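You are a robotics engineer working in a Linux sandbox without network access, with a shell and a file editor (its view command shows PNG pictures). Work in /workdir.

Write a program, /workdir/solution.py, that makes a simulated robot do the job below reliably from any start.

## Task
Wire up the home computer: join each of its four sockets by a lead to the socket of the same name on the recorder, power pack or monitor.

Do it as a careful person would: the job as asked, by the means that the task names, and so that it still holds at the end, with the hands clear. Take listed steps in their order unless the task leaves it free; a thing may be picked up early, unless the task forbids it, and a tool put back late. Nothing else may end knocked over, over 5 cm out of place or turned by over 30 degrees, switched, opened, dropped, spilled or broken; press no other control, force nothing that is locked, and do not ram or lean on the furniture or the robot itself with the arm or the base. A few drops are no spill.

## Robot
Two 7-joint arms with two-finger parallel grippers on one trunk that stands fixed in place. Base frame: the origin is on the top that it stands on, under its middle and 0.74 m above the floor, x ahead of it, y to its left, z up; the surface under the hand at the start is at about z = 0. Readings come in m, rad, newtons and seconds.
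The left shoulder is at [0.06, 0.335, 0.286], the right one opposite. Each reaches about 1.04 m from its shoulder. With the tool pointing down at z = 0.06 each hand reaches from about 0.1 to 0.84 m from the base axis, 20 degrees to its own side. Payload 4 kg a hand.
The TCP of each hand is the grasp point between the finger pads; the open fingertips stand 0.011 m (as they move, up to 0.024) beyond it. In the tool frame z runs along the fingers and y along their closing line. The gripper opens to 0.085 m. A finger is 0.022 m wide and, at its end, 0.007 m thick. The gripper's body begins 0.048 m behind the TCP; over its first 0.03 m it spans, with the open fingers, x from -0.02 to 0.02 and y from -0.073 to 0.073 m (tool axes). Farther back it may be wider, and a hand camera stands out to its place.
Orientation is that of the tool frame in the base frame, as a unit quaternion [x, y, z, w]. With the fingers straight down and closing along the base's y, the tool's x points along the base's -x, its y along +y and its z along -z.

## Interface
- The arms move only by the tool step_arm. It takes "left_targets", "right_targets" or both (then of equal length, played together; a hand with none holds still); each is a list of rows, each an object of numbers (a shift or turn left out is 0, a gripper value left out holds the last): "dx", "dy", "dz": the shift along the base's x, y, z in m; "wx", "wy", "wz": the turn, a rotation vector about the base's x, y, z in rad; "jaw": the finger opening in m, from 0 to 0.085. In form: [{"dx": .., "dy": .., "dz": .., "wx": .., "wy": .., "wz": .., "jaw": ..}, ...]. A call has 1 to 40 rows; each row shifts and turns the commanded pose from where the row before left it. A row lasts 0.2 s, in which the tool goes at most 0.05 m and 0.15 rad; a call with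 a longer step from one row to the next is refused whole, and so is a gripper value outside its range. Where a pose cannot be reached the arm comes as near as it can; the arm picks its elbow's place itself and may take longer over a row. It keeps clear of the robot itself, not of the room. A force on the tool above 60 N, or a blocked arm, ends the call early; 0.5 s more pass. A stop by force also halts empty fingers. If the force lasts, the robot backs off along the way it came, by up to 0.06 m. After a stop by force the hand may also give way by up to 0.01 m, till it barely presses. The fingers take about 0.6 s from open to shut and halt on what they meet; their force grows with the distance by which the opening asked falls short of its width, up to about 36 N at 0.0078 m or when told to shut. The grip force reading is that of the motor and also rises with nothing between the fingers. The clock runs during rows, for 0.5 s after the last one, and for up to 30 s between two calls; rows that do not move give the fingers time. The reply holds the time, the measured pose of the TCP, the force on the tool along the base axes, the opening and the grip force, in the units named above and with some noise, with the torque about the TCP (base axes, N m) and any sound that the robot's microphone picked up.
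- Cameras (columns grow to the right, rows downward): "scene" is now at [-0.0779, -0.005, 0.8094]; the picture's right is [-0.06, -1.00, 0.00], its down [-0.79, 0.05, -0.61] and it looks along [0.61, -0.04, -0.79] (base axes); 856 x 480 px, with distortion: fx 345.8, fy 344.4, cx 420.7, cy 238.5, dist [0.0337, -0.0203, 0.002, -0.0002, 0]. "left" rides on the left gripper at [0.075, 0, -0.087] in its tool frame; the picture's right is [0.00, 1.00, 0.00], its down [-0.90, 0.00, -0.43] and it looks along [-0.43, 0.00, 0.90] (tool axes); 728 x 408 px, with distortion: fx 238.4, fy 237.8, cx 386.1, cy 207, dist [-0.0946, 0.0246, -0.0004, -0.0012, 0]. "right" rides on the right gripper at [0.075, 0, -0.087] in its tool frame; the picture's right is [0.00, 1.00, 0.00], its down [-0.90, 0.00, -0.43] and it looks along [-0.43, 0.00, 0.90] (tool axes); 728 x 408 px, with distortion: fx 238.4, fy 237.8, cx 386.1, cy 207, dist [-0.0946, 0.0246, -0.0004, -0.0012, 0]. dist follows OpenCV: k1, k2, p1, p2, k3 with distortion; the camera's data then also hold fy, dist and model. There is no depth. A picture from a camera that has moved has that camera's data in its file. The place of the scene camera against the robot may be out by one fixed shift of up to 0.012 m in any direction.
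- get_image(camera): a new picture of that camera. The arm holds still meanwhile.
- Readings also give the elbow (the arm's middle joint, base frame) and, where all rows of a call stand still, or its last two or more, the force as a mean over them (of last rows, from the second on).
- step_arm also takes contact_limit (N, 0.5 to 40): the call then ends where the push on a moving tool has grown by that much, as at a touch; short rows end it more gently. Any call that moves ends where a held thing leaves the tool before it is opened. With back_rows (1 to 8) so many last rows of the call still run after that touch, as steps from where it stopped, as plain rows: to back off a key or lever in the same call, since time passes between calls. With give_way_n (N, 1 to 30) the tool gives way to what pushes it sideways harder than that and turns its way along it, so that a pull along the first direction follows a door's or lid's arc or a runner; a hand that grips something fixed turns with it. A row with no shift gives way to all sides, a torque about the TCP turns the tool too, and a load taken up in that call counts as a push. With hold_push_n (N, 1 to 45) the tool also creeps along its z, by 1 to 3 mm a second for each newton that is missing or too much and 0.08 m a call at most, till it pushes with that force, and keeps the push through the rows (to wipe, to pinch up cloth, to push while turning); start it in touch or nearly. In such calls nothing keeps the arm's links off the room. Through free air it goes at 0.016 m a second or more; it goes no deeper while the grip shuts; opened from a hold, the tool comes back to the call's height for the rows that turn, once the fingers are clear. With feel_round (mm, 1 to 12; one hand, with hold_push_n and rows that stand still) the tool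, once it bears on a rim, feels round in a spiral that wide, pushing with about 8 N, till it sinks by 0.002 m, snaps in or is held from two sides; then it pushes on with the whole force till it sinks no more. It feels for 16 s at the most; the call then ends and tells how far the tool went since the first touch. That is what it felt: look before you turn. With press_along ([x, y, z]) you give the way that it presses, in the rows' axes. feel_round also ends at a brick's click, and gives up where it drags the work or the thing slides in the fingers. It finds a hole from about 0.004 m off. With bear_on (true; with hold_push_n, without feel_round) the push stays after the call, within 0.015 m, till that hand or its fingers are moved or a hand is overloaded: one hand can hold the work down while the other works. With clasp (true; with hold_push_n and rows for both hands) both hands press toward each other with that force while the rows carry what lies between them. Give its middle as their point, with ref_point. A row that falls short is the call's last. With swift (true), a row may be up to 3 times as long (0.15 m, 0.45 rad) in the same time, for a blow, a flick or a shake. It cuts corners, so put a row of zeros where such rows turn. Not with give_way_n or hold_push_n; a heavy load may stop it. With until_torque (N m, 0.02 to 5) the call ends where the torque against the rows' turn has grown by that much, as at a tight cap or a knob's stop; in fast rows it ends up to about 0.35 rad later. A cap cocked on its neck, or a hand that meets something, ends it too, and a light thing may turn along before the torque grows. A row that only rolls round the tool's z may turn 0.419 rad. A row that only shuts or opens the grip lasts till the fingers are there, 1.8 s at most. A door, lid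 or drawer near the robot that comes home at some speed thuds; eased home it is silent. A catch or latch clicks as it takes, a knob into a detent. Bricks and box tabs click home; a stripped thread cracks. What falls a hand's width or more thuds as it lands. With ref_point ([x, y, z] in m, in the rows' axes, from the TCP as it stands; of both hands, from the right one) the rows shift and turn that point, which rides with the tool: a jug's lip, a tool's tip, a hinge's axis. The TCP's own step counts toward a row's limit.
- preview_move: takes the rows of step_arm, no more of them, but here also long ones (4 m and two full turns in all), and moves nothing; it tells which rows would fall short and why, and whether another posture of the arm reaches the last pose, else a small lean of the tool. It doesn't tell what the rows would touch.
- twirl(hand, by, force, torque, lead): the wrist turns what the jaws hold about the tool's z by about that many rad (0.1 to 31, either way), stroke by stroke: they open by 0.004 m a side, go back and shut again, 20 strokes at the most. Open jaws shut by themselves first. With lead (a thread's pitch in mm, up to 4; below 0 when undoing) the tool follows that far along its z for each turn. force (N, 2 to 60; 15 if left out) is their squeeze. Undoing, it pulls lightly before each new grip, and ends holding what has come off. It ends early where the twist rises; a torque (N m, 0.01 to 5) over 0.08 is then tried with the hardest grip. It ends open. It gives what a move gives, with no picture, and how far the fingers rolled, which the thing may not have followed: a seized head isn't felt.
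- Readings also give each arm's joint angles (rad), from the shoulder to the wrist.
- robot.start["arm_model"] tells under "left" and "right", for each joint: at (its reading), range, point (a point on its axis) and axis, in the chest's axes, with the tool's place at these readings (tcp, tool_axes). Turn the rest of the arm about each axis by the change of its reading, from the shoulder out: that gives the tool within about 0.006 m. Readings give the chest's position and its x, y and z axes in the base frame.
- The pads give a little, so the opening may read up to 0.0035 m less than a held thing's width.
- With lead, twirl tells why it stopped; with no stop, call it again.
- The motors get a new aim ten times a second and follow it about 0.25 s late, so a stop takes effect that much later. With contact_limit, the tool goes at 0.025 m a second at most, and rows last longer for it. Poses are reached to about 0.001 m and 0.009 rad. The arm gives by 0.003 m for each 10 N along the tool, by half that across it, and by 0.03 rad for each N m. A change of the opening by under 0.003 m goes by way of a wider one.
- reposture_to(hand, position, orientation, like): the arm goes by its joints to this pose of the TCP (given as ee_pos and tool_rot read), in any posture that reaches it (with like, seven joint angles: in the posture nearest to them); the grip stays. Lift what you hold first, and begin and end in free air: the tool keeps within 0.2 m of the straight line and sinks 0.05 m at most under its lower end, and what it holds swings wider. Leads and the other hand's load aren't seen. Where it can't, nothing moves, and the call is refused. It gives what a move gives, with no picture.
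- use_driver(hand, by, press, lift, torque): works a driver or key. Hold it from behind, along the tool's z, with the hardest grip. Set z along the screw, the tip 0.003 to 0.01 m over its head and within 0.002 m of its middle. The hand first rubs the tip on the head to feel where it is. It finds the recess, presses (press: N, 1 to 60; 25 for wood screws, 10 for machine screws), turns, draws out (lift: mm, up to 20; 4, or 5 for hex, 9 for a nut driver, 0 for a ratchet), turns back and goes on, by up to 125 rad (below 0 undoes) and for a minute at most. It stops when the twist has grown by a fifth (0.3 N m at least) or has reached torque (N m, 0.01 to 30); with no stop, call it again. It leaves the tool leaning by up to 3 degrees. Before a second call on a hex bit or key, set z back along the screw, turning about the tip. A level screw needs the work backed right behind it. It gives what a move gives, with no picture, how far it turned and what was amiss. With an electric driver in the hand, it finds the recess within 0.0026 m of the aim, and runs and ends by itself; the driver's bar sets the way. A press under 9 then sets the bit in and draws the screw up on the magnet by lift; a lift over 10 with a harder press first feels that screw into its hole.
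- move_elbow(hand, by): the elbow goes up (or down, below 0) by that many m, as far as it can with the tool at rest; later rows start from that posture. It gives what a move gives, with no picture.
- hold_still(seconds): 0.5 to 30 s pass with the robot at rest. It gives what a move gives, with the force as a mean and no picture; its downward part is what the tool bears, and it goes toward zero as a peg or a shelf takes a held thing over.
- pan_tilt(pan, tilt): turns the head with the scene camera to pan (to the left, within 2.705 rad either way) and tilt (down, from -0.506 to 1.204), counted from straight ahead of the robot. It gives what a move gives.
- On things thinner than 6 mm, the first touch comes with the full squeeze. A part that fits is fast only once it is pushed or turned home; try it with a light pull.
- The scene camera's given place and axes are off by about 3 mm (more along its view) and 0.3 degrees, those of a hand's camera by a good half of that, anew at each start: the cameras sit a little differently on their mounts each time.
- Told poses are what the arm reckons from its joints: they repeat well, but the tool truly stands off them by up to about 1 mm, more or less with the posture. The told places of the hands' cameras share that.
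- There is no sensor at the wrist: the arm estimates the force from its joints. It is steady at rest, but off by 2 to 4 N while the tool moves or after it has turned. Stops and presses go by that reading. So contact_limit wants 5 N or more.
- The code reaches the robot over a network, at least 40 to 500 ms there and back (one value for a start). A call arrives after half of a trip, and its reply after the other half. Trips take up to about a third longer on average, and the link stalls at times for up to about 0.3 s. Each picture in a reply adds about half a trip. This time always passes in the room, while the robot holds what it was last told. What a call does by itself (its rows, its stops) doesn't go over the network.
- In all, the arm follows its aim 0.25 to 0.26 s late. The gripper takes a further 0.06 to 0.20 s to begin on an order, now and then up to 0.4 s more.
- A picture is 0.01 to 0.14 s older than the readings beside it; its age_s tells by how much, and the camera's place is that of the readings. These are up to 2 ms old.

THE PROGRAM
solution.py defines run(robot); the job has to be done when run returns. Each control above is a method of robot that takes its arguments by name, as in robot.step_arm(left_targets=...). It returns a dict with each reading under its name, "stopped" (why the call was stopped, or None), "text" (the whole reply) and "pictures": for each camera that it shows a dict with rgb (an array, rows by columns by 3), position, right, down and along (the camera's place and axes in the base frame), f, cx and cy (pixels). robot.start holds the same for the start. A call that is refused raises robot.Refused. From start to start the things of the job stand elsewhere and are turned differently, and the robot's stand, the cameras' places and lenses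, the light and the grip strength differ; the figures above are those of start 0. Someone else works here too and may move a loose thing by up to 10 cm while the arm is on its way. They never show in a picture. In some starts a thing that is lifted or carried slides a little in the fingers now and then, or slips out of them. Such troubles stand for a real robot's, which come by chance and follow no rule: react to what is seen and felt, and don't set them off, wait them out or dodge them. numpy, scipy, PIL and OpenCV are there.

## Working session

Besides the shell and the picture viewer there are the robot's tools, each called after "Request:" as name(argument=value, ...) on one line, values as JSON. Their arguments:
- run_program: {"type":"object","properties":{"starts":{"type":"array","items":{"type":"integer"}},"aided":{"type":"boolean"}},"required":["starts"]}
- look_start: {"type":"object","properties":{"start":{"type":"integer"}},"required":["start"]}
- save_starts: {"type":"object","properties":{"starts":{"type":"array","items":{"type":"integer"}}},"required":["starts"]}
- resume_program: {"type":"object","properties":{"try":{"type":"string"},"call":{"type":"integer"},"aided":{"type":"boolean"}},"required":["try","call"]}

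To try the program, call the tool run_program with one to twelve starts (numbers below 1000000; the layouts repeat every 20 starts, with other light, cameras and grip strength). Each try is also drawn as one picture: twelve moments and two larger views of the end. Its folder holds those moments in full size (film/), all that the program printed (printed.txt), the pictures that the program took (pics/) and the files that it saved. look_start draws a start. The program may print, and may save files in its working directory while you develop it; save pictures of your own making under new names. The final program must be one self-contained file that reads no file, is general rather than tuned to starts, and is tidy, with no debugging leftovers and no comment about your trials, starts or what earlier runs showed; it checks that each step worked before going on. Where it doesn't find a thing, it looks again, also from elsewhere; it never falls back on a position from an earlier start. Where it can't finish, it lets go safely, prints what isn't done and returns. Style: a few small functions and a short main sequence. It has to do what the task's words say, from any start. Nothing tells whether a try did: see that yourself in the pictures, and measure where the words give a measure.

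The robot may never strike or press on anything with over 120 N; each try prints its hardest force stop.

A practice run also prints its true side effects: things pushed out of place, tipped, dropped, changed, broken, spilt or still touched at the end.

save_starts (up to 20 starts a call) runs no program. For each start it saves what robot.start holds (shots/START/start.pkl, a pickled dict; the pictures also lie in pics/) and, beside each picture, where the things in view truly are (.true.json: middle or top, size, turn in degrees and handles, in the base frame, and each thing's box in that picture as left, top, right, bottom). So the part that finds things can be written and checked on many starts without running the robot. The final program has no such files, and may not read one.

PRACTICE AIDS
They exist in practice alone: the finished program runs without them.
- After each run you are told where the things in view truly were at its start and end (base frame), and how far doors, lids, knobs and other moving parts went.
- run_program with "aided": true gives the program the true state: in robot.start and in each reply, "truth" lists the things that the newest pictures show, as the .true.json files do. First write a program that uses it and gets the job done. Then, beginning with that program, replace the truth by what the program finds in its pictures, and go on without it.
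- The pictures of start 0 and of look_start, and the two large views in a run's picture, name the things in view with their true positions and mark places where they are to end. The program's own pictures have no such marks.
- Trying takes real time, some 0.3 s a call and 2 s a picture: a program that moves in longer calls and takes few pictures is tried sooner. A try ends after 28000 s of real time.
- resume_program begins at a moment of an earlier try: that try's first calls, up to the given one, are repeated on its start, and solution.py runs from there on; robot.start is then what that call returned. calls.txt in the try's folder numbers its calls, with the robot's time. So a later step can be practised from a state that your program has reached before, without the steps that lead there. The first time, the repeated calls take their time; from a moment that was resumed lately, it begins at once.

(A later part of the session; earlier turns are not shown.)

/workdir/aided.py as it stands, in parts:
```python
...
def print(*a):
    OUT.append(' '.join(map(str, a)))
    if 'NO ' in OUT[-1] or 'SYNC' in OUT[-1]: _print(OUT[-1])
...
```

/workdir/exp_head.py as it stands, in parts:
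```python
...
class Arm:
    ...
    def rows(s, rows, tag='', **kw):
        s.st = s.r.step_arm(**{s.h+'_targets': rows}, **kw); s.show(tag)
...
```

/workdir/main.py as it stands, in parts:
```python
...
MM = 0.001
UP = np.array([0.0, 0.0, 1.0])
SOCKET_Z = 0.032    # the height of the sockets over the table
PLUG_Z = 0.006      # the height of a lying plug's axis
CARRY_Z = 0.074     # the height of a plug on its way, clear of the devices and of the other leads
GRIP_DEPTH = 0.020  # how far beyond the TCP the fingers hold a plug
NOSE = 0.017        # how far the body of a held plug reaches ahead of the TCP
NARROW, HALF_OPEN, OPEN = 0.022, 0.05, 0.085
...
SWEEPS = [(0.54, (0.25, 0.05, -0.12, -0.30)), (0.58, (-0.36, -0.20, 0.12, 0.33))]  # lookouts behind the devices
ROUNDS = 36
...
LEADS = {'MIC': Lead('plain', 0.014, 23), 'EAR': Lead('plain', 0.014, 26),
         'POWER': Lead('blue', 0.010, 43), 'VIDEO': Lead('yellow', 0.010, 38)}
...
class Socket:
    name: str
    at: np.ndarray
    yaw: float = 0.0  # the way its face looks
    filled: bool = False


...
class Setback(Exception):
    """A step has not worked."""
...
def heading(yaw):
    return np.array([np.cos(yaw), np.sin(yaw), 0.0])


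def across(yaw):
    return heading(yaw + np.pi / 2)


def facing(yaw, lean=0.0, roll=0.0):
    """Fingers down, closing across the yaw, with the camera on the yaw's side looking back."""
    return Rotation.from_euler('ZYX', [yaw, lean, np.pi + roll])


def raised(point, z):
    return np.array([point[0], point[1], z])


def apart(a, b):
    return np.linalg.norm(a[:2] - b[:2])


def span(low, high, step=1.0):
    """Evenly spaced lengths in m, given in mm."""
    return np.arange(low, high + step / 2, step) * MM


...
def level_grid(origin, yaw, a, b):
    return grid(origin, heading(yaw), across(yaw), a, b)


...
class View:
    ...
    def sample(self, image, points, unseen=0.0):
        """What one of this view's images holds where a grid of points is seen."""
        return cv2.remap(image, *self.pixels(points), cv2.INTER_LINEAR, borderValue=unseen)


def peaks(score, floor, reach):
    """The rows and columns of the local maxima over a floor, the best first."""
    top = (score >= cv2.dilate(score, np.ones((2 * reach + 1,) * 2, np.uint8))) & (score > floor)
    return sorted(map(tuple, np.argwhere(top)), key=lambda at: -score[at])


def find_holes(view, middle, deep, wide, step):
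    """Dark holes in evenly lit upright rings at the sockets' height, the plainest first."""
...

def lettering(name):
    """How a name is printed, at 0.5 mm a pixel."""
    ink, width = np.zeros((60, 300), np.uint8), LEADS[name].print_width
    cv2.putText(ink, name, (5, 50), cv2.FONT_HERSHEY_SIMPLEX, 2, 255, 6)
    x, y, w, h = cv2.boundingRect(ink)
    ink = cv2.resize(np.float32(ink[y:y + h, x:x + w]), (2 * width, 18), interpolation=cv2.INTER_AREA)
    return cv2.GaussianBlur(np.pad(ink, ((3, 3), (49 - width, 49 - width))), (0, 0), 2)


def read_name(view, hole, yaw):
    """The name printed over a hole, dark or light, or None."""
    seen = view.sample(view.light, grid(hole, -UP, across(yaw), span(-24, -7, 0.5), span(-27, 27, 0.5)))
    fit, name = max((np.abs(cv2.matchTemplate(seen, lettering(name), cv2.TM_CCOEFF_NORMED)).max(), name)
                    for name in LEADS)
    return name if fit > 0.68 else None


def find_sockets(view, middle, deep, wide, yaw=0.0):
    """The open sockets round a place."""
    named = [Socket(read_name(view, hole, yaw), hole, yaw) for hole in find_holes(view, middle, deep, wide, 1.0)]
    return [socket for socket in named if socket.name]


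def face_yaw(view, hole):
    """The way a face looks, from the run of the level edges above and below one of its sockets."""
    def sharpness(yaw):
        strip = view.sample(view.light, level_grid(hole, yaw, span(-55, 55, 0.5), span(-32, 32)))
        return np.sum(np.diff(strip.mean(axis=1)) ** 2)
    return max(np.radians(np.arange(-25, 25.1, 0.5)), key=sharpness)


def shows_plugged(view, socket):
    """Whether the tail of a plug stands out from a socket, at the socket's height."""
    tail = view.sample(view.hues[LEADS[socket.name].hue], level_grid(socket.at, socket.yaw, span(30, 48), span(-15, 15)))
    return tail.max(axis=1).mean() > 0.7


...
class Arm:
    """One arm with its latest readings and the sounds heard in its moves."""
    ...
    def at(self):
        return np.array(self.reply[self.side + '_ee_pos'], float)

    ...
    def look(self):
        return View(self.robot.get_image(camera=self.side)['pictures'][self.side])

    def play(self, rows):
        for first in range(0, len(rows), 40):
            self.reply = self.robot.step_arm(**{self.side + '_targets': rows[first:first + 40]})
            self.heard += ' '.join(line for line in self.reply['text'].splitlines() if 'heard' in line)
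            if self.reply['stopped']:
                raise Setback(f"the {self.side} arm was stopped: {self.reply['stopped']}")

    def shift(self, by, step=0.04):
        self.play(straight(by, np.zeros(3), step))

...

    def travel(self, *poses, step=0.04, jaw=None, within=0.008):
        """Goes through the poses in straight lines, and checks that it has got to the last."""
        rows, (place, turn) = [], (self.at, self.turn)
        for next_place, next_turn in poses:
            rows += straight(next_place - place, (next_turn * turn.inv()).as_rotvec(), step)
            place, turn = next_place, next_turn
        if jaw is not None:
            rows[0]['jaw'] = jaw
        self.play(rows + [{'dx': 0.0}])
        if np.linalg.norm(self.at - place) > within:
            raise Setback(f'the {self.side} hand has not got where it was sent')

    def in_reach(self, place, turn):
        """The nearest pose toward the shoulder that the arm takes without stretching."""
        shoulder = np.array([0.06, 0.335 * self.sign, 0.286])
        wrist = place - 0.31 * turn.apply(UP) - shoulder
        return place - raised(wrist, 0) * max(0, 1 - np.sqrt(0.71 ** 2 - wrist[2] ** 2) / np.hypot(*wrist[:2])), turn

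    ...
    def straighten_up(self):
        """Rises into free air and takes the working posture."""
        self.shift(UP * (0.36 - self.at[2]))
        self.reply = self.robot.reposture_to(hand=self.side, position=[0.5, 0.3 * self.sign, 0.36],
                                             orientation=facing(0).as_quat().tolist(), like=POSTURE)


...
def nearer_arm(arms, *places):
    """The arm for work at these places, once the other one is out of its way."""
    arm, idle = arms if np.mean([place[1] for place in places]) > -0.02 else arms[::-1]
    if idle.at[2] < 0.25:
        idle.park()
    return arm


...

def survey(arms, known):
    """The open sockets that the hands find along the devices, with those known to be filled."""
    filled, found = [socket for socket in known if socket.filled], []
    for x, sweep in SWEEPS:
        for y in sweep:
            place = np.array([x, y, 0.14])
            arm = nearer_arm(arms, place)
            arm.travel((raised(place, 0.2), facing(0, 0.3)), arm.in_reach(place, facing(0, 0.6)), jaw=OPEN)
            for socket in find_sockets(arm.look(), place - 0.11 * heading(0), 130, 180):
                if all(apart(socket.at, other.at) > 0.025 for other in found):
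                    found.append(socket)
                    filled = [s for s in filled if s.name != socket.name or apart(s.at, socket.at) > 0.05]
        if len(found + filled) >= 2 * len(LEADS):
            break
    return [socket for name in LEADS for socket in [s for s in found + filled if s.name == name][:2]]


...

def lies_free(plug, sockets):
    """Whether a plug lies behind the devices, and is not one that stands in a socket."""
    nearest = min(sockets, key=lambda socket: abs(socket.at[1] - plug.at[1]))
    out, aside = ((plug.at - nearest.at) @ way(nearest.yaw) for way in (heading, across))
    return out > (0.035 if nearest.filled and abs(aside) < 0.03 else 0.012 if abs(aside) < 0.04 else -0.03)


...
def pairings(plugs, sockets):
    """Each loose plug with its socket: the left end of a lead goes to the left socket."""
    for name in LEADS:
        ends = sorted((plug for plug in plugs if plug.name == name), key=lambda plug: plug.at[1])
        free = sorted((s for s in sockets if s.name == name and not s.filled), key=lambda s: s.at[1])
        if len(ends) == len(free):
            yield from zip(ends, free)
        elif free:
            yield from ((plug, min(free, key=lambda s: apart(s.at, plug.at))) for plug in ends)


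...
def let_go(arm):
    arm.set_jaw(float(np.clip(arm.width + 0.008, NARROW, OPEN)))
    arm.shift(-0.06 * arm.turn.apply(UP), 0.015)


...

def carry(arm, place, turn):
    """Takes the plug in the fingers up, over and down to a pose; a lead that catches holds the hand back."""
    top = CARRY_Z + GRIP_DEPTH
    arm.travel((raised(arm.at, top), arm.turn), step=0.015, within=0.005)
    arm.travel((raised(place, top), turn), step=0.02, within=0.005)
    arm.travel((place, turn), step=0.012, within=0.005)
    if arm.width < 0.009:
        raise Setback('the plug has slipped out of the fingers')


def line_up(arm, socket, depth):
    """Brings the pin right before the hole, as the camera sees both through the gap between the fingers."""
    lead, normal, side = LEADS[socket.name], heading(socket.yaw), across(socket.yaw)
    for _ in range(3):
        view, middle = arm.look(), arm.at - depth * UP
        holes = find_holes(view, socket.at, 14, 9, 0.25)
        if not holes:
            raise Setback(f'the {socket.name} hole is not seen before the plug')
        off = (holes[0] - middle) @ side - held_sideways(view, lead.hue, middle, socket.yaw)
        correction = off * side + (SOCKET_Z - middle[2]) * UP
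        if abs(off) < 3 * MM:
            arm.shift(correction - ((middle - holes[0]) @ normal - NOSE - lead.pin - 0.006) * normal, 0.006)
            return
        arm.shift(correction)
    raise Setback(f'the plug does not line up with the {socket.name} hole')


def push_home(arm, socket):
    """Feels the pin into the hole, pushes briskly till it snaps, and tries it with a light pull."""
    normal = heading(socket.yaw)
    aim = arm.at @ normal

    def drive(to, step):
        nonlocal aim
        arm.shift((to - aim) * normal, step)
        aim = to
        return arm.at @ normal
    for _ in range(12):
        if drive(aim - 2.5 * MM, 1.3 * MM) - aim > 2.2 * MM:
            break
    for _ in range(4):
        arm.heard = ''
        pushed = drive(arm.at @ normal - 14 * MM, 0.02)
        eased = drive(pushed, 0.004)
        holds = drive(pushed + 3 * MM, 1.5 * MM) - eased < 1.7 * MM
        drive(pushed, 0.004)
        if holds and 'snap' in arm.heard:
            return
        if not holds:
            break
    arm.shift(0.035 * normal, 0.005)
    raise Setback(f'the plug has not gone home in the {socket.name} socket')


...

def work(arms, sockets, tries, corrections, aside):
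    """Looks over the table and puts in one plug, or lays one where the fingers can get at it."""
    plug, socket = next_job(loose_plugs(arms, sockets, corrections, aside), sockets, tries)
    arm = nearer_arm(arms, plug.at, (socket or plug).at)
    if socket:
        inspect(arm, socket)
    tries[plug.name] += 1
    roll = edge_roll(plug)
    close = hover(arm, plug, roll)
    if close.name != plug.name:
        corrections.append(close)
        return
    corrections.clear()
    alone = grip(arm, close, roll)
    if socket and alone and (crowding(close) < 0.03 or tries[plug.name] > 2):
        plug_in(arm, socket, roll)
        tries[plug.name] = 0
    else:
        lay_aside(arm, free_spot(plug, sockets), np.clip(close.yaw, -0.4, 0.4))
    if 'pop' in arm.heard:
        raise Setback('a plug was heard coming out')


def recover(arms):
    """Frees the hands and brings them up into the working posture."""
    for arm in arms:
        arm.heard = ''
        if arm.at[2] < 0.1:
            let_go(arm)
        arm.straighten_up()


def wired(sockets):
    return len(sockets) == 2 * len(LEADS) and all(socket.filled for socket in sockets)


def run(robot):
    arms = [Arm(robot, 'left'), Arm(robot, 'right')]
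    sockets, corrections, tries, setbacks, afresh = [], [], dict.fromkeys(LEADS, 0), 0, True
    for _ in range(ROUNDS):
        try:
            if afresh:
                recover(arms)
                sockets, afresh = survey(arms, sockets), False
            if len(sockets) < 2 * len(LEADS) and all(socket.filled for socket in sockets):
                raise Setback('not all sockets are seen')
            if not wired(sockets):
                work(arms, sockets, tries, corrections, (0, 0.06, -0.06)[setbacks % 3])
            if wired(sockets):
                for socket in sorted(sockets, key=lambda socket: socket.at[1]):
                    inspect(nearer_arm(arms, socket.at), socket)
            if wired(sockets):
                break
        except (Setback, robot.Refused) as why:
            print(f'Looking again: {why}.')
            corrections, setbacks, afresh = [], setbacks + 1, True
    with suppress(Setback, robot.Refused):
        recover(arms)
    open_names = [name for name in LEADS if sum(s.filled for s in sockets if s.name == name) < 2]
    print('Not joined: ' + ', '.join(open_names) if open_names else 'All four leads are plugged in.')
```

View /workdir/tmp/a.png

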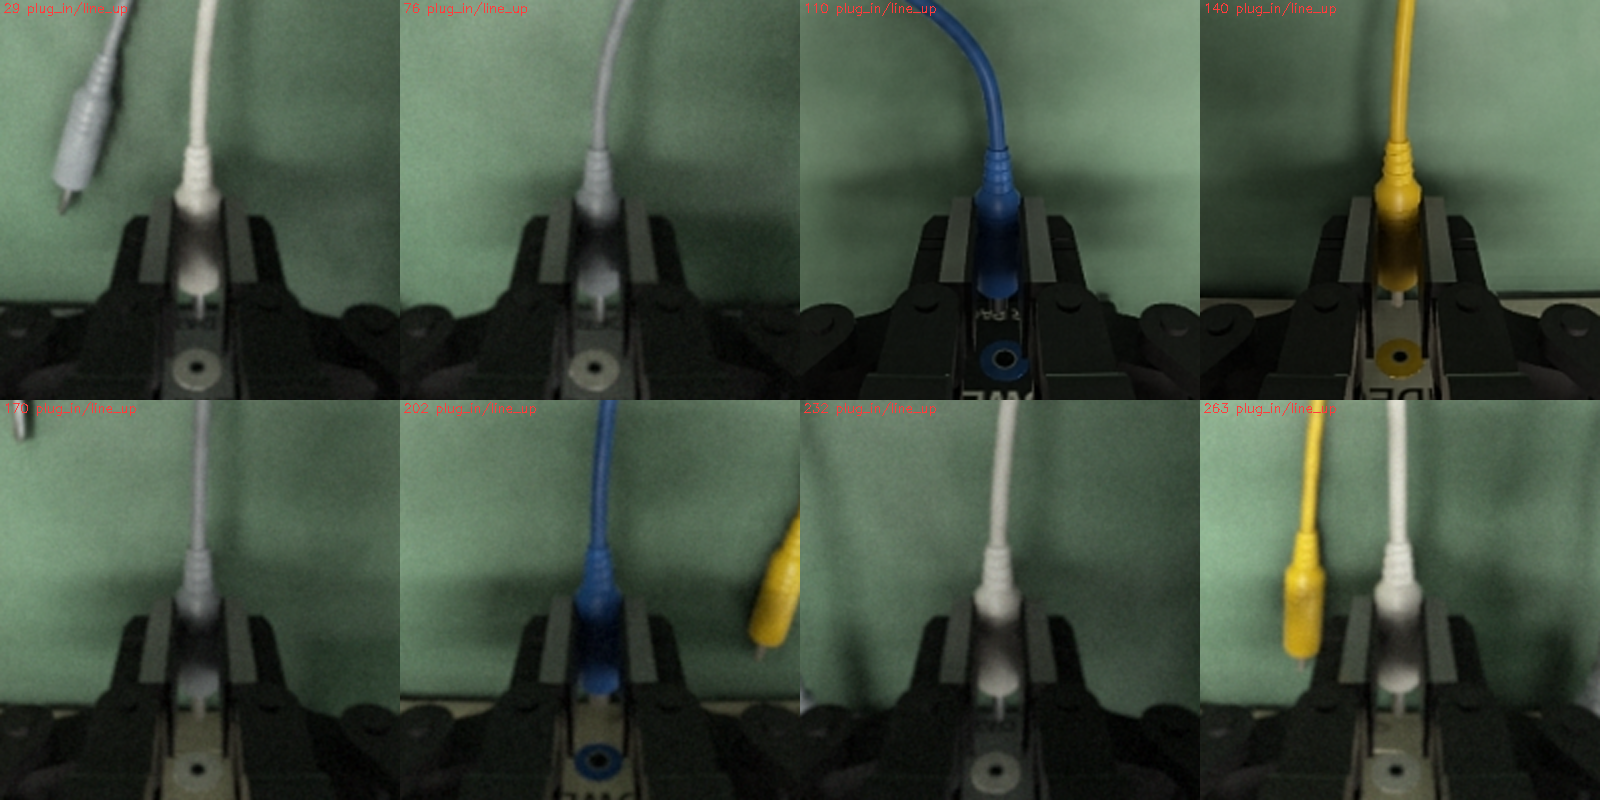

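```bash
cd /workdir && cp main.py main_v2.py && python3 - <<'E'
s=open('main.py').read()
def rep(a,b):
    global s
    assert s.count(a)==1,(s.count(a),a)
    s=s.replace(a,b)
def between(a,b,new):
    global s
    i,j=s.index(a),s.index(b); assert i<j
    s=s[:i]+new+s[j:]
rep('''    yaw: float = 0.0  # the way its face looks
    filled: bool = False
''','''    yaw: float  # the way its face looks
    fit: float
    filled: bool = False
''')
between('def lettering(name):','def face_yaw(','''def lettering(name):
    """How a name is printed, at 1 mm a pixel."""
    ink, width = np.zeros((60, 300), np.uint8), LEADS[name].print_width
    cv2.putText(ink, name, (5, 50), cv2.FONT_HERSHEY_SIMPLEX, 2, 255, 6)
    x, y, w, h = cv2.boundingRect(ink)
    ink = cv2.resize(np.float32(ink[y:y + h, x:x + w]), (2 * width, 18), interpolation=cv2.INTER_AREA)
    ink = cv2.GaussianBlur(np.pad(ink, ((4, 4), (49 - width, 49 - width))), (0, 0), 2)
    return cv2.resize(ink, (49, 13), interpolation=cv2.INTER_AREA)


def find_names(view, middle, deep, wide, yaw):
    """Names printed dark or light on upright faces round a place, each as the socket that would lie under it."""
    places = level_grid(raised(middle, SOCKET_Z), yaw, span(-deep, deep), span(-wide - 24, wide + 24))
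    heights = span(10, 22)[::-1]
    strips = view.sample(view.light, np.concatenate(places[:, None] + heights[:, None, None] * UP))
    for name in LEADS:
        fits = np.abs(cv2.matchTemplate(strips, lettering(name), cv2.TM_CCOEFF_NORMED)[::len(heights)])
        for row, column in peaks(fits, 0.75, 8):
            yield Socket(name, places[row, column + 24], yaw, fits[row, column])


def find_sockets(view, middle, deep, wide):
    """The sockets round a place: names with a hole under them, or with a plug that stands out from there."""
    for yaw in np.radians(np.arange(-30, 31, 10)):
        for socket in find_names(view, middle, deep, wide, yaw):
            holes = find_holes(view, socket.at, 5, 3, 1.0)
            if holes:
                yield replace(socket, at=holes[0])
            elif shows_plugged(view, socket):
                yield replace(socket, filled=True)


''')
rep('np.arange(-25, 25.1, 0.5)','np.arange(-35, 35.1, 0.5)')
rep('''    tail = view.sample(view.hues[LEADS[socket.name].hue], level_grid(socket.at, socket.yaw, span(30, 48), span(-15, 15)))
    return tail.max(axis=1).mean() > 0.7''','''    tail = level_grid(socket.at, socket.yaw, span(30, 48), span(-15, 15))
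    return view.sample(view.hues[LEADS[socket.name].hue], tail).max(axis=1).mean() > 0.7''')
between('def survey(arms, known):','def lies_free(','''def survey(arms, aside):
    """All sockets, two of each name, as the hands see them from behind the devices."""
    seen = []
    for x, sweep in SWEEPS:
        for y in sweep:
            place = np.array([x, y + aside / 2, 0.14])
            arm = nearer_arm(arms, place)
            arm.travel((raised(place, 0.2), facing(0, 0.3)), arm.in_reach(place, facing(0, 0.6)), jaw=OPEN)
            seen += find_sockets(arm.look(), place - 0.11 * heading(0), 130, 180)
        sockets = []
        for socket in sorted(seen, key=lambda socket: -socket.fit):
            namesakes = [other for other in sockets if other.name == socket.name]
            if socket.fit > 0.8 and len(namesakes) < 2 and all(apart(socket.at, s.at) > 0.07 for s in namesakes):
                sockets.append(socket)
        if len(sockets) == 2 * len(LEADS):
            return sockets
    raise Setback('not all sockets are seen')


def inspect(arm, socket):
    """Looks at a socket from close by, and brings its place and its state up to date."""
    for aside in (0, 0.03, -0.03):
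        place = raised(socket.at + 0.06 * heading(socket.yaw) + aside * across(socket.yaw), 0.10)
        arm.travel((place, facing(socket.yaw, 0.2)), jaw=OPEN)
        view = arm.look()
        seen = [other for other in find_sockets(view, socket.at, 24, 15) if other.name == socket.name]
        if seen:
            best = min(seen, key=lambda other: (other.filled, -other.fit))
            socket.at, socket.yaw, socket.filled = best.at, face_yaw(view, best.at), best.filled
            return
    raise Setback(f'the {socket.name} socket is not where it was')


''')
between('def carry(arm, place, turn):','def line_up(','''def carry(arm, place, turn):
    """Takes the plug in the fingers up, over and down to a pose, and stops where it or its lead catches."""
    top = CARRY_Z + GRIP_DEPTH
    arm.travel((raised(arm.at, top), arm.turn), (raised(place, top), turn), (place, turn), contact_limit=12)
    if arm.width < 0.009:
        raise Setback('the plug has slipped out of the fingers')


''')
between('def push_home(arm, socket):','def work(','''def has_snapped(arm):
    """Whether a plug was heard snapping in, and not popping out since."""
    return arm.heard.rfind('snap') > arm.heard.rfind('pop')


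def push_home(arm, socket):
    """Feels the pin into the hole, pushes briskly till it snaps, and tries it with a light pull."""
    normal = heading(socket.yaw)
    aim = arm.at @ normal

    def drive(to, step):
        nonlocal aim
        arm.shift((to - aim) * normal, step)
        aim = to
        return arm.at @ normal
    for _ in range(12):
        if drive(aim - 2.5 * MM, 1.3 * MM) - aim > 2.2 * MM:
            break
    for _ in range(5):
        pushed = drive(arm.at @ normal - 14 * MM, 0.02)
        eased = drive(pushed, 0.004)
        if has_snapped(arm):
            drive(eased + 3 * MM, 1.5 * MM)
            drive(eased, 0.004)
        if has_snapped(arm):
            return
    raise Setback(f'the plug has not gone home in the {socket.name} socket')


def plug_in(arm, socket, roll):
    """Takes the plug in the fingers to its socket, or back to where it lay."""
    pick_up, normal = (arm.at + 2 * MM * UP, arm.turn), heading(socket.yaw)
    depth = (arm.at[2] - PLUG_Z) / np.cos(roll)
    before = socket.at + (NOSE + LEADS[socket.name].pin + 0.022) * normal + depth * UP
    try:
        carry(arm, before, facing(socket.yaw))
        line_up(arm, socket, depth)
        push_home(arm, socket)
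    except Setback:
        if arm.width > 0.009:
            arm.shift(max(0, (before - arm.at) @ normal) * normal, 0.005)
            carry(arm, *pick_up)
        raise
    let_go(arm)
    inspect(arm, socket)
    if not socket.filled:
        raise Setback(f'the plug has not stayed in the {socket.name} socket')


''')
rep('''    if socket:
        inspect(arm, socket)
    tries[plug.name] += 1
''','''    arm.heard = ''
    if socket:
        inspect(arm, socket)
        if socket.filled:
            return
    tries[plug.name] += 1
''')
rep('''    for arm in arms:
        arm.heard = ''
        if arm.at[2] < 0.1:
            let_go(arm)
        arm.straighten_up()
''','''    for arm in sorted(arms, key=lambda arm: arm.at[2]):
        if arm.width < 0.04:
            let_go(arm)
        arm.straighten_up()
''')
between('def wired(sockets):','    with suppress(','''def wired(sockets):
    return all(socket.filled for socket in sockets)


def run(robot):
    arms = [Arm(robot, 'left'), Arm(robot, 'right')]
    sockets, corrections, tries, setbacks, afresh = [], [], dict.fromkeys(LEADS, 0), 0, True
    for _ in range(ROUNDS):
        aside = (0, 0.06, -0.06)[setbacks % 3]
        try:
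            if afresh or wired(sockets):
                recover(arms)
                sockets, afresh = survey(arms, aside), False
            if wired(sockets):
                break
            work(arms, sockets, tries, corrections, aside)
        except (Setback, robot.Refused) as why:
            print(f'Looking again: {why}.')
            corrections, setbacks, afresh = [], setbacks + 1, True
''')
rep('''    def play(self, rows):
        for first in range(0, len(rows), 40):
            self.reply = self.robot.step_arm(**{self.side + '_targets': rows[first:first + 40]})''','''    def play(self, rows, **limits):
        for first in range(0, len(rows), 40):
            self.reply = self.robot.step_arm(**{self.side + '_targets': rows[first:first + 40]}, **limits)''')
rep('''    def travel(self, *poses, step=0.04, jaw=None, within=0.008):''','''    def travel(self, *poses, step=0.04, jaw=None, **limits):''')
rep('''        self.play(rows + [{'dx': 0.0}])
        if np.linalg.norm(self.at - place) > within:''','''        self.play(rows + [{'dx': 0.0}], **limits)
        if np.linalg.norm(self.at - place) > 0.008:''')
rep('''        if len(ends) == len(free):
            yield from zip(ends, free)''','''        if len(ends) == len(free):
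            yield from zip(ends, free)''')
open('main.py','w').write(s)
E
sed -i "s/\[\*\]//" shim.py; cat main.py shim.py > solution.py; python3 -c "import solution"
```

```text
(no output)
```

Request:
run_program(starts=[8,10,12,15,16,17,18,19], aided=true)

```text
start 8: the program ran to its end; ended at 1699 s after 852 calls; force stops 0; side effects: none; picture: runs/013_start8/film.png
truly, at the start (base frame, m): white lead middle [0.666, -0.255, 0.004]; white plug middle [0.524, -0.157, 0.006], turned 99.0 degrees; white plug middle [0.561, -0.393, 0.006], turned 99.0 degrees; grey lead middle [0.681, -0.221, 0.003]; grey plug middle [0.568, -0.217, 0.006], turned 124.0 degrees; grey plug middle [0.639, -0.325, 0.006], turned 123.0 degrees; blue lead middle [0.729, 0.042, -0.004]; blue plug middle [0.605, -0.075, 0.006], turned 88.0 degrees; blue plug middle [0.656, 0.175, 0.006], turned 85.0 degrees; yellow lead middle [0.679, 0.115, 0.002]; yellow plug middle [0.59, -0.109, 0.006], turned 105.0 degrees; yellow plug middle [0.518, 0.28, 0.006], turned 102.0 degrees; power resistor middle [0.498, -0.565, 0.115], turned 98.0 degrees; data recorder middle [0.358, -0.349, 0.033], turned 91.0 degrees; power pack middle [0.345, 0.115, 0.031], turned 90.0 degrees; fuse middle [0.5, -0.635, 0.113], turned -175.0 degrees
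truly, at the end (base frame, m): white lead middle [0.516, -0.237, 0.139]; white plug middle [0.535, -0.215, 0.032], turned 79.0 degrees; white plug middle [0.506, -0.233, 0.127], turned 163.0 degrees; grey lead middle [0.658, -0.284, 0.011]; grey plug middle [0.523, -0.273, 0.032], turned 80.0 degrees; grey plug middle [0.63, -0.357, 0.006], turned 109.0 degrees; blue lead middle [0.609, -0.003, 0.014]; blue plug middle [0.552, -0.126, 0.032], turned 80.0 degrees; blue plug middle [0.471, 0.115, 0.032], turned 90.0 degrees; yellow lead middle [0.639, 0.092, 0.006]; yellow plug middle [0.562, -0.067, 0.032], turned 79.0 degrees; yellow plug middle [0.517, 0.281, 0.006], turned 95.0 degrees; data recorder middle [0.445, -0.336, 0.077], turned 165.0 degrees; test monitor middle [0.35, 0.292, 0.095], turned 87.0 degrees; power resistor middle [0.498, -0.565, 0.115], turned 98.0 degrees; home computer middle [0.419, -0.148, 0.032], turned 80.0 degrees
Looking again: the plug has not gone home in the MIC socket.
Looking again: not all sockets are seen.
Looking again: not all sockets are seen.
Looking again: not all sockets are seen.
Looking again: not all sockets are seen.
Looking again: not all sockets are seen.
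Looking again: not all sockets are seen.
Looking again: not all sockets are seen.
Looking again: not all sockets are seen.
Looking again: not all sockets are seen.
Looking again: not all sockets are seen.
Looking again: not all sockets are seen.
Looking again: not all sockets are seen.
Looking again: not all sockets are seen.
Looking again: not all sockets are seen.
Looking again: not all sockets are seen.
Looking again: not all sockets are seen.
Looking again: not all sockets are seen.
Looking again: not all sockets are seen.
Looking again: not all sockets are seen.
Looking again: not all sockets are seen.
Looking again: not all sockets are seen.
Looking again: not all sockets are seen.
Looking again: not all sockets are seen.
Looking again: not all sockets are seen.
Looking again: not all sockets are seen.
Looking again: not all sockets are seen.
Looking again: not all sockets are seen.
Not joined: MIC, VIDEO

start 10: the program ran to its end; ended at 399 s after 263 calls; force stops 0; side effects: none; picture: runs/013_start10/film.png
truly, at the start (base frame, m): white lead middle [0.64, -0.21, 0.002]; white plug middle [0.482, -0.139, 0.006], turned 110.0 degrees; white plug middle [0.563, -0.365, 0.006], turned 110.0 degrees; grey lead middle [0.557, -0.232, 0.003]; grey plug middle [0.452, -0.193, 0.006], turned 105.0 degrees; grey plug middle [0.486, -0.318, 0.006], turned 105.0 degrees; blue lead middle [0.622, 0.135, 0.002]; blue plug middle [0.544, -0.005, 0.006], turned 100.0 degrees; blue plug middle [0.502, 0.241, 0.006], turned 100.0 degrees; yellow lead middle [0.654, 0.118, -0.002]; yellow plug middle [0.482, -0.046, 0.006], turned 78.0 degrees; yellow plug middle [0.565, 0.339, 0.006], turned 78.0 degrees; power pack middle [0.324, 0.161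, 0.031], turned 87.0 degrees; test monitor middle [0.299, 0.317, 0.095], turned 89.0 degrees; data recorder middle [0.297, -0.305, 0.033], turned 93.0 degrees; home computer middle [0.295, -0.052, 0.032], turned 90.0 degrees
truly, at the end (base frame, m): white lead middle [0.546, -0.215, 0.012]; white plug middle [0.42, -0.097, 0.032], turned 90.0 degrees; white plug middle [0.423, -0.331, 0.032], turned 92.0 degrees; grey lead middle [0.512, -0.212, 0.019]; grey plug middle [0.419, -0.157, 0.032], turned 90.0 degrees; grey plug middle [0.421, -0.271, 0.032], turned 92.0 degrees; blue lead middle [0.547, 0.068, 0.014]; blue plug middle [0.421, -0.007, 0.032], turned 90.0 degrees; blue plug middle [0.45, 0.155, 0.032], turned 87.0 degrees; yellow lead middle [0.576, 0.165, 0.011]; yellow plug middle [0.421, 0.053, 0.032], turned 89.0 degrees; yellow plug middle [0.426, 0.315, 0.032], turned 89.0 degrees; power resistor middle [0.448, -0.515, 0.115], turned 98.0 degrees; test monitor middle [0.299, 0.317, 0.095], turned 89.0 degrees; fuse middle [0.45, -0.585, 0.113], turned -175.0 degrees; data recorder middle [0.296, -0.306, 0.033], turned 92.0 degrees
All four leads are plugged in.

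start 12: the program ran to its end; ended at 414 s after 281 calls; force stops 0; side effects: none; picture: runs/013_start12/film.png
truly, at the start (base frame, m): white lead middle [0.616, -0.236, 0.002]; white plug middle [0.485, -0.123, 0.006], turned 93.0 degrees; white plug middle [0.497, -0.362, 0.006], turned 93.0 degrees; grey lead middle [0.666, -0.169, 0.004]; grey plug middle [0.585, -0.092, 0.006], turned 82.0 degrees; grey plug middle [0.566, -0.22, 0.006], turned 82.0 degrees; blue lead middle [0.573, 0.175, 0.002]; blue plug middle [0.485, 0.041, 0.006], turned 95.0 degrees; blue plug middle [0.461, 0.29, 0.006], turned 95.0 degrees; yellow lead middle [0.632, 0.165, 0.002]; yellow plug middle [0.5, -0.034, 0.006], turned 91.0 degrees; yellow plug middle [0.495, 0.361, 0.006], turned 91.0 degrees; data recorder middle [0.301, -0.297, 0.033], turned 91.0 degrees; power pack middle [0.295, 0.165, 0.031], turned 90.0 degrees; power resistor middle [0.448, -0.515, 0.115], turned 98.0 degrees; home computer middle [0.301, -0.049, 0.032], turned 92.0 degrees
truly, at the end (base frame, m): white lead middle [0.547, -0.21, 0.012]; white plug middle [0.424, -0.09, 0.032], turned 92.0 degrees; white plug middle [0.422, -0.324, 0.032], turned 91.0 degrees; grey lead middle [0.514, -0.211, 0.017]; grey plug middle [0.426, -0.149, 0.032], turned 92.0 degrees; grey plug middle [0.42, -0.264, 0.032], turned 91.0 degrees; blue lead middle [0.534, 0.086, 0.014]; blue plug middle [0.424, 0.0, 0.032], turned 91.0 degrees; blue plug middle [0.421, 0.165, 0.032], turned 90.0 degrees; yellow lead middle [0.581, 0.173, 0.01]; yellow plug middle [0.422, 0.06, 0.032], turned 92.0 degrees; yellow plug middle [0.427, 0.312, 0.032], turned 87.0 degrees; power resistor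 middle [0.448, -0.515, 0.115], turned 98.0 degrees; test monitor middle [0.3, 0.318, 0.095], turned 87.0 degrees; fuse middle [0.45, -0.585, 0.113], turned -175.0 degrees; data recorder middle [0.295, -0.296, 0.033], turned 91.0 degrees
All four leads are plugged in.

start 15: the program ran to its end; ended at 413 s after 266 calls; force stops 0; side effects: none; picture: runs/013_start15/film.png
truly, at the start (base frame, m): white lead middle [0.588, -0.226, 0.002]; white plug middle [0.468, -0.1, 0.006], turned 87.0 degrees; white plug middle [0.457, -0.34, 0.006], turned 87.0 degrees; grey lead middle [0.573, -0.189, 0.003]; grey plug middle [0.464, -0.16, 0.006], turned 111.0 degrees; grey plug middle [0.51, -0.282, 0.006], turned 111.0 degrees; blue lead middle [0.602, 0.104, 0.002]; blue plug middle [0.481, -0.001, 0.006], turned 80.0 degrees; blue plug middle [0.524, 0.245, 0.006], turned 80.0 degrees; yellow lead middle [0.645, 0.122, 0.001]; yellow plug middle [0.482, -0.053, 0.006], turned 81.0 degrees; yellow plug middle [0.543, 0.338, 0.006], turned 81.0 degrees; power resistor middle [0.448, -0.515, 0.115], turned 98.0 degrees; data recorder middle [0.295, -0.297, 0.033], turned 90.0 degrees; power pack middle [0.303, 0.165, 0.031], turned 92.0 degrees; home computer middle [0.295, -0.052, 0.032], turned 90.0 degrees
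truly, at the end (base frame, m): white lead middle [0.544, -0.215, 0.012]; white plug middle [0.419, -0.097, 0.032], turned 90.0 degrees; white plug middle [0.419, -0.327, 0.032], turned 90.0 degrees; grey lead middle [0.511, -0.212, 0.019]; grey plug middle [0.419, -0.157, 0.032], turned 90.0 degrees; grey plug middle [0.419, -0.267, 0.032], turned 90.0 degrees; blue lead middle [0.535, 0.082, 0.014]; blue plug middle [0.421, -0.007, 0.032], turned 90.0 degrees; blue plug middle [0.429, 0.168, 0.032], turned 92.0 degrees; yellow lead middle [0.585, 0.173, 0.011]; yellow plug middle [0.421, 0.053, 0.032], turned 90.0 degrees; yellow plug middle [0.436, 0.32, 0.032], turned 87.0 degrees; power resistor middle [0.448, -0.515, 0.115], turned 98.0 degrees; test monitor middle [0.309, 0.328, 0.095], turned 86.0 degrees; fuse middle [0.45, -0.585, 0.113], turned -175.0 degrees; data recorder middle [0.294, -0.297, 0.033], turned 90.0 degrees
All four leads are plugged in.

start 16: the program ran to its end; ended at 422 s after 270 calls; force stops 0; side effects: none; picture: runs/013_start16/film.png
truly, at the start (base frame, m): white lead middle [0.629, -0.237, 0.002]; white plug middle [0.487, -0.138, 0.006], turned 99.0 degrees; white plug middle [0.524, -0.375, 0.006], turned 99.0 degrees; grey lead middle [0.601, -0.225, 0.003]; grey plug middle [0.491, -0.201, 0.006], turned 112.0 degrees; grey plug middle [0.541, -0.321, 0.006], turned 112.0 degrees; blue lead middle [0.616, 0.121, 0.002]; blue plug middle [0.511, -0.001, 0.006], turned 88.0 degrees; blue plug middle [0.52, 0.249, 0.006], turned 88.0 degrees; yellow lead middle [0.622, 0.148, 0.002]; yellow plug middle [0.497, -0.055, 0.006], turned 93.0 degrees; yellow plug middle [0.479, 0.339, 0.006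], turned 93.0 degrees; power pack middle [0.295, 0.165, 0.031], turned 90.0 degrees; test monitor middle [0.306, 0.336, 0.095], turned 90.0 degrees; power resistor middle [0.448, -0.515, 0.115], turned 98.0 degrees; home computer middle [0.304, -0.057, 0.032], turned 94.0 degrees
truly, at the end (base frame, m): white lead middle [0.548, -0.213, 0.012]; white plug middle [0.428, -0.096, 0.032], turned 93.0 degrees; white plug middle [0.419, -0.328, 0.032], turned 90.0 degrees; grey lead middle [0.517, -0.212, 0.018]; grey plug middle [0.431, -0.156, 0.032], turned 93.0 degrees; grey plug middle [0.419, -0.268, 0.032], turned 90.0 degrees; blue lead middle [0.535, 0.084, 0.014]; blue plug middle [0.426, -0.006, 0.032], turned 93.0 degrees; blue plug middle [0.421, 0.165, 0.032], turned 90.0 degrees; yellow lead middle [0.582, 0.183, 0.011]; yellow plug middle [0.423, 0.054, 0.032], turned 92.0 degrees; yellow plug middle [0.433, 0.336, 0.032], turned 90.0 degrees; power resistor middle [0.448, -0.515, 0.115], turned 98.0 degrees; test monitor middle [0.306, 0.336, 0.095], turned 90.0 degrees; fuse middle [0.45, -0.585, 0.113], turned -175.0 degrees; data recorder middle [0.294, -0.298, 0.033], turned 90.0 degrees
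All four leads are plugged in.

start 17: the program ran to its end; ended at 421 s after 265 calls; force stops 0; side effects: none; picture: runs/013_start17/film.png
truly, at the start (base frame, m): white lead middle [0.631, -0.25, 0.002]; white plug middle [0.516, -0.119, 0.006], turned 85.0 degrees; white plug middle [0.496, -0.359, 0.006], turned 85.0 degrees; grey lead middle [0.594, -0.28, 0.003]; grey plug middle [0.541, -0.181, 0.006], turned 64.0 degrees; grey plug middle [0.483, -0.298, 0.006], turned 64.0 degrees; blue lead middle [0.614, 0.139, 0.002]; blue plug middle [0.514, 0.014, 0.006], turned 90.0 degrees; blue plug middle [0.513, 0.264, 0.006], turned 90.0 degrees; yellow lead middle [0.615, 0.169, 0.002]; yellow plug middle [0.484, -0.031, 0.006], turned 91.0 degrees; yellow plug middle [0.475, 0.364, 0.006], turned 91.0 degrees; power resistor middle [0.448, -0.515, 0.115], turned 98.0 degrees; data recorder middle [0.295, -0.298, 0.033], turned 90.0 degrees; fuse middle [0.45, -0.585, 0.113], turned -175.0 degrees; power pack middle [0.305, 0.164, 0.031], turned 92.0 degrees
truly, at the end (base frame, m): white lead middle [0.547, -0.211, 0.012]; white plug middle [0.428, -0.089, 0.032], turned 93.0 degrees; white plug middle [0.419, -0.328, 0.032], turned 90.0 degrees; grey lead middle [0.516, -0.209, 0.019]; grey plug middle [0.431, -0.148, 0.032], turned 93.0 degrees; grey plug middle [0.419, -0.268, 0.032], turned 90.0 degrees; blue lead middle [0.541, 0.087, 0.014]; blue plug middle [0.427, 0.001, 0.032], turned 92.0 degrees; blue plug middle [0.432, 0.167, 0.032], turned 92.0 degrees; yellow lead middle [0.581, 0.185, 0.01]; yellow plug middle [0.423, 0.061, 0.032], turned 91.0 degrees; yellow plug middle [0.433, 0.32, 0.032], turned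 87.0 degrees; power resistor middle [0.448, -0.515, 0.115], turned 98.0 degrees; test monitor middle [0.306, 0.327, 0.095], turned 87.0 degrees; fuse middle [0.45, -0.585, 0.113], turned -175.0 degrees; data recorder middle [0.294, -0.298, 0.033], turned 90.0 degrees
All four leads are plugged in.

start 18: the program ran to its end; ended at 393 s after 269 calls; force stops 0; side effects: none; picture: runs/013_start18/film.png
truly, at the start (base frame, m): white lead middle [0.578, -0.326, 0.002]; white plug middle [0.453, -0.206, 0.006], turned 90.0 degrees; white plug middle [0.452, -0.446, 0.006], turned 90.0 degrees; grey lead middle [0.548, -0.342, 0.003]; grey plug middle [0.48, -0.253, 0.006], turned 73.0 degrees; grey plug middle [0.441, -0.377, 0.006], turned 73.0 degrees; blue lead middle [0.531, 0.059, 0.002]; blue plug middle [0.443, -0.075, 0.006], turned 96.0 degrees; blue plug middle [0.418, 0.174, 0.006], turned 96.0 degrees; yellow lead middle [0.612, 0.003, -0.004]; yellow plug middle [0.426, -0.146, 0.006], turned 73.0 degrees; yellow plug middle [0.542, 0.231, 0.006], turned 74.0 degrees; power resistor middle [0.398, -0.615, 0.115], turned 98.0 degrees; fuse middle [0.4, -0.685, 0.113], turned -175.0 degrees; fuse middle [0.4, -0.715, 0.113], turned 170.0 degrees; battery cell middle [0.405, -0.78, 0.117], turned 78.0 degrees
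truly, at the end (base frame, m): white lead middle [0.5, -0.306, 0.012]; white plug middle [0.369, -0.197, 0.032], turned 90.0 degrees; white plug middle [0.377, -0.415, 0.032], turned 93.0 degrees; grey lead middle [0.464, -0.304, 0.018]; grey plug middle [0.369, -0.257, 0.032], turned 90.0 degrees; grey plug middle [0.373, -0.355, 0.032], turned 93.0 degrees; blue lead middle [0.488, -0.017, 0.014]; blue plug middle [0.371, -0.107, 0.032], turned 90.0 degrees; blue plug middle [0.386, 0.07, 0.032], turned 93.0 degrees; yellow lead middle [0.528, 0.068, 0.01]; yellow plug middle [0.371, -0.047, 0.032], turned 90.0 degrees; yellow plug middle [0.381, 0.217, 0.032], turned 90.0 degrees; test monitor middle [0.254, 0.217, 0.095], turned 90.0 degrees; power resistor middle [0.398, -0.615, 0.115], turned 98.0 degrees; data recorder middle [0.25, -0.391, 0.033], turned 93.0 degrees; home computer middle [0.244, -0.152, 0.032], turned 90.0 degrees
All four leads are plugged in.

start 19: the program ran to its end; ended at 382 s after 269 calls; force stops 0; side effects: none; picture: runs/013_start19/film.png
truly, at the start (base frame, m): white lead middle [0.595, -0.259, 0.002]; white plug middle [0.49, -0.121, 0.006], turned 81.0 degrees; white plug middle [0.453, -0.358, 0.006], turned 81.0 degrees; grey lead middle [0.574, -0.271, 0.003]; grey plug middle [0.503, -0.184, 0.006], turned 74.0 degrees; grey plug middle [0.468, -0.309, 0.006], turned 74.0 degrees; blue lead middle [0.6, 0.118, 0.002]; blue plug middle [0.517, -0.02, 0.006], turned 98.0 degrees; blue plug middle [0.484, 0.228, 0.006], turned 98.0 degrees; yellow lead middle [0.657, 0.123, -0.009]; yellow plug middle [0.542, -0.084, 0.006], turned 96.0 degrees; yellow plug middle [0.503, 0.307, 0.006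], turned 94.0 degrees; power pack middle [0.32, 0.173, 0.031], turned 89.0 degrees; test monitor middle [0.303, 0.326, 0.095], turned 90.0 degrees; data recorder middle [0.295, -0.297, 0.033], turned 90.0 degrees; power resistor middle [0.448, -0.515, 0.115], turned 98.0 degrees
truly, at the end (base frame, m): white lead middle [0.543, -0.211, 0.012]; white plug middle [0.419, -0.089, 0.032], turned 90.0 degrees; white plug middle [0.419, -0.328, 0.032], turned 90.0 degrees; grey lead middle [0.511, -0.208, 0.019]; grey plug middle [0.419, -0.149, 0.032], turned 90.0 degrees; grey plug middle [0.419, -0.268, 0.032], turned 90.0 degrees; blue lead middle [0.543, 0.082, 0.014]; blue plug middle [0.421, 0.001, 0.032], turned 90.0 degrees; blue plug middle [0.443, 0.171, 0.032], turned 89.0 degrees; yellow lead middle [0.58, 0.177, 0.011]; yellow plug middle [0.421, 0.061, 0.032], turned 89.0 degrees; yellow plug middle [0.43, 0.327, 0.032], turned 90.0 degrees; power resistor middle [0.448, -0.515, 0.115], turned 98.0 degrees; test monitor middle [0.303, 0.326, 0.095], turned 90.0 degrees; fuse middle [0.45, -0.585, 0.113], turned -175.0 degrees; data recorder middle [0.294, -0.298, 0.033], turned 90.0 degrees
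All four leads are plugged in.
```

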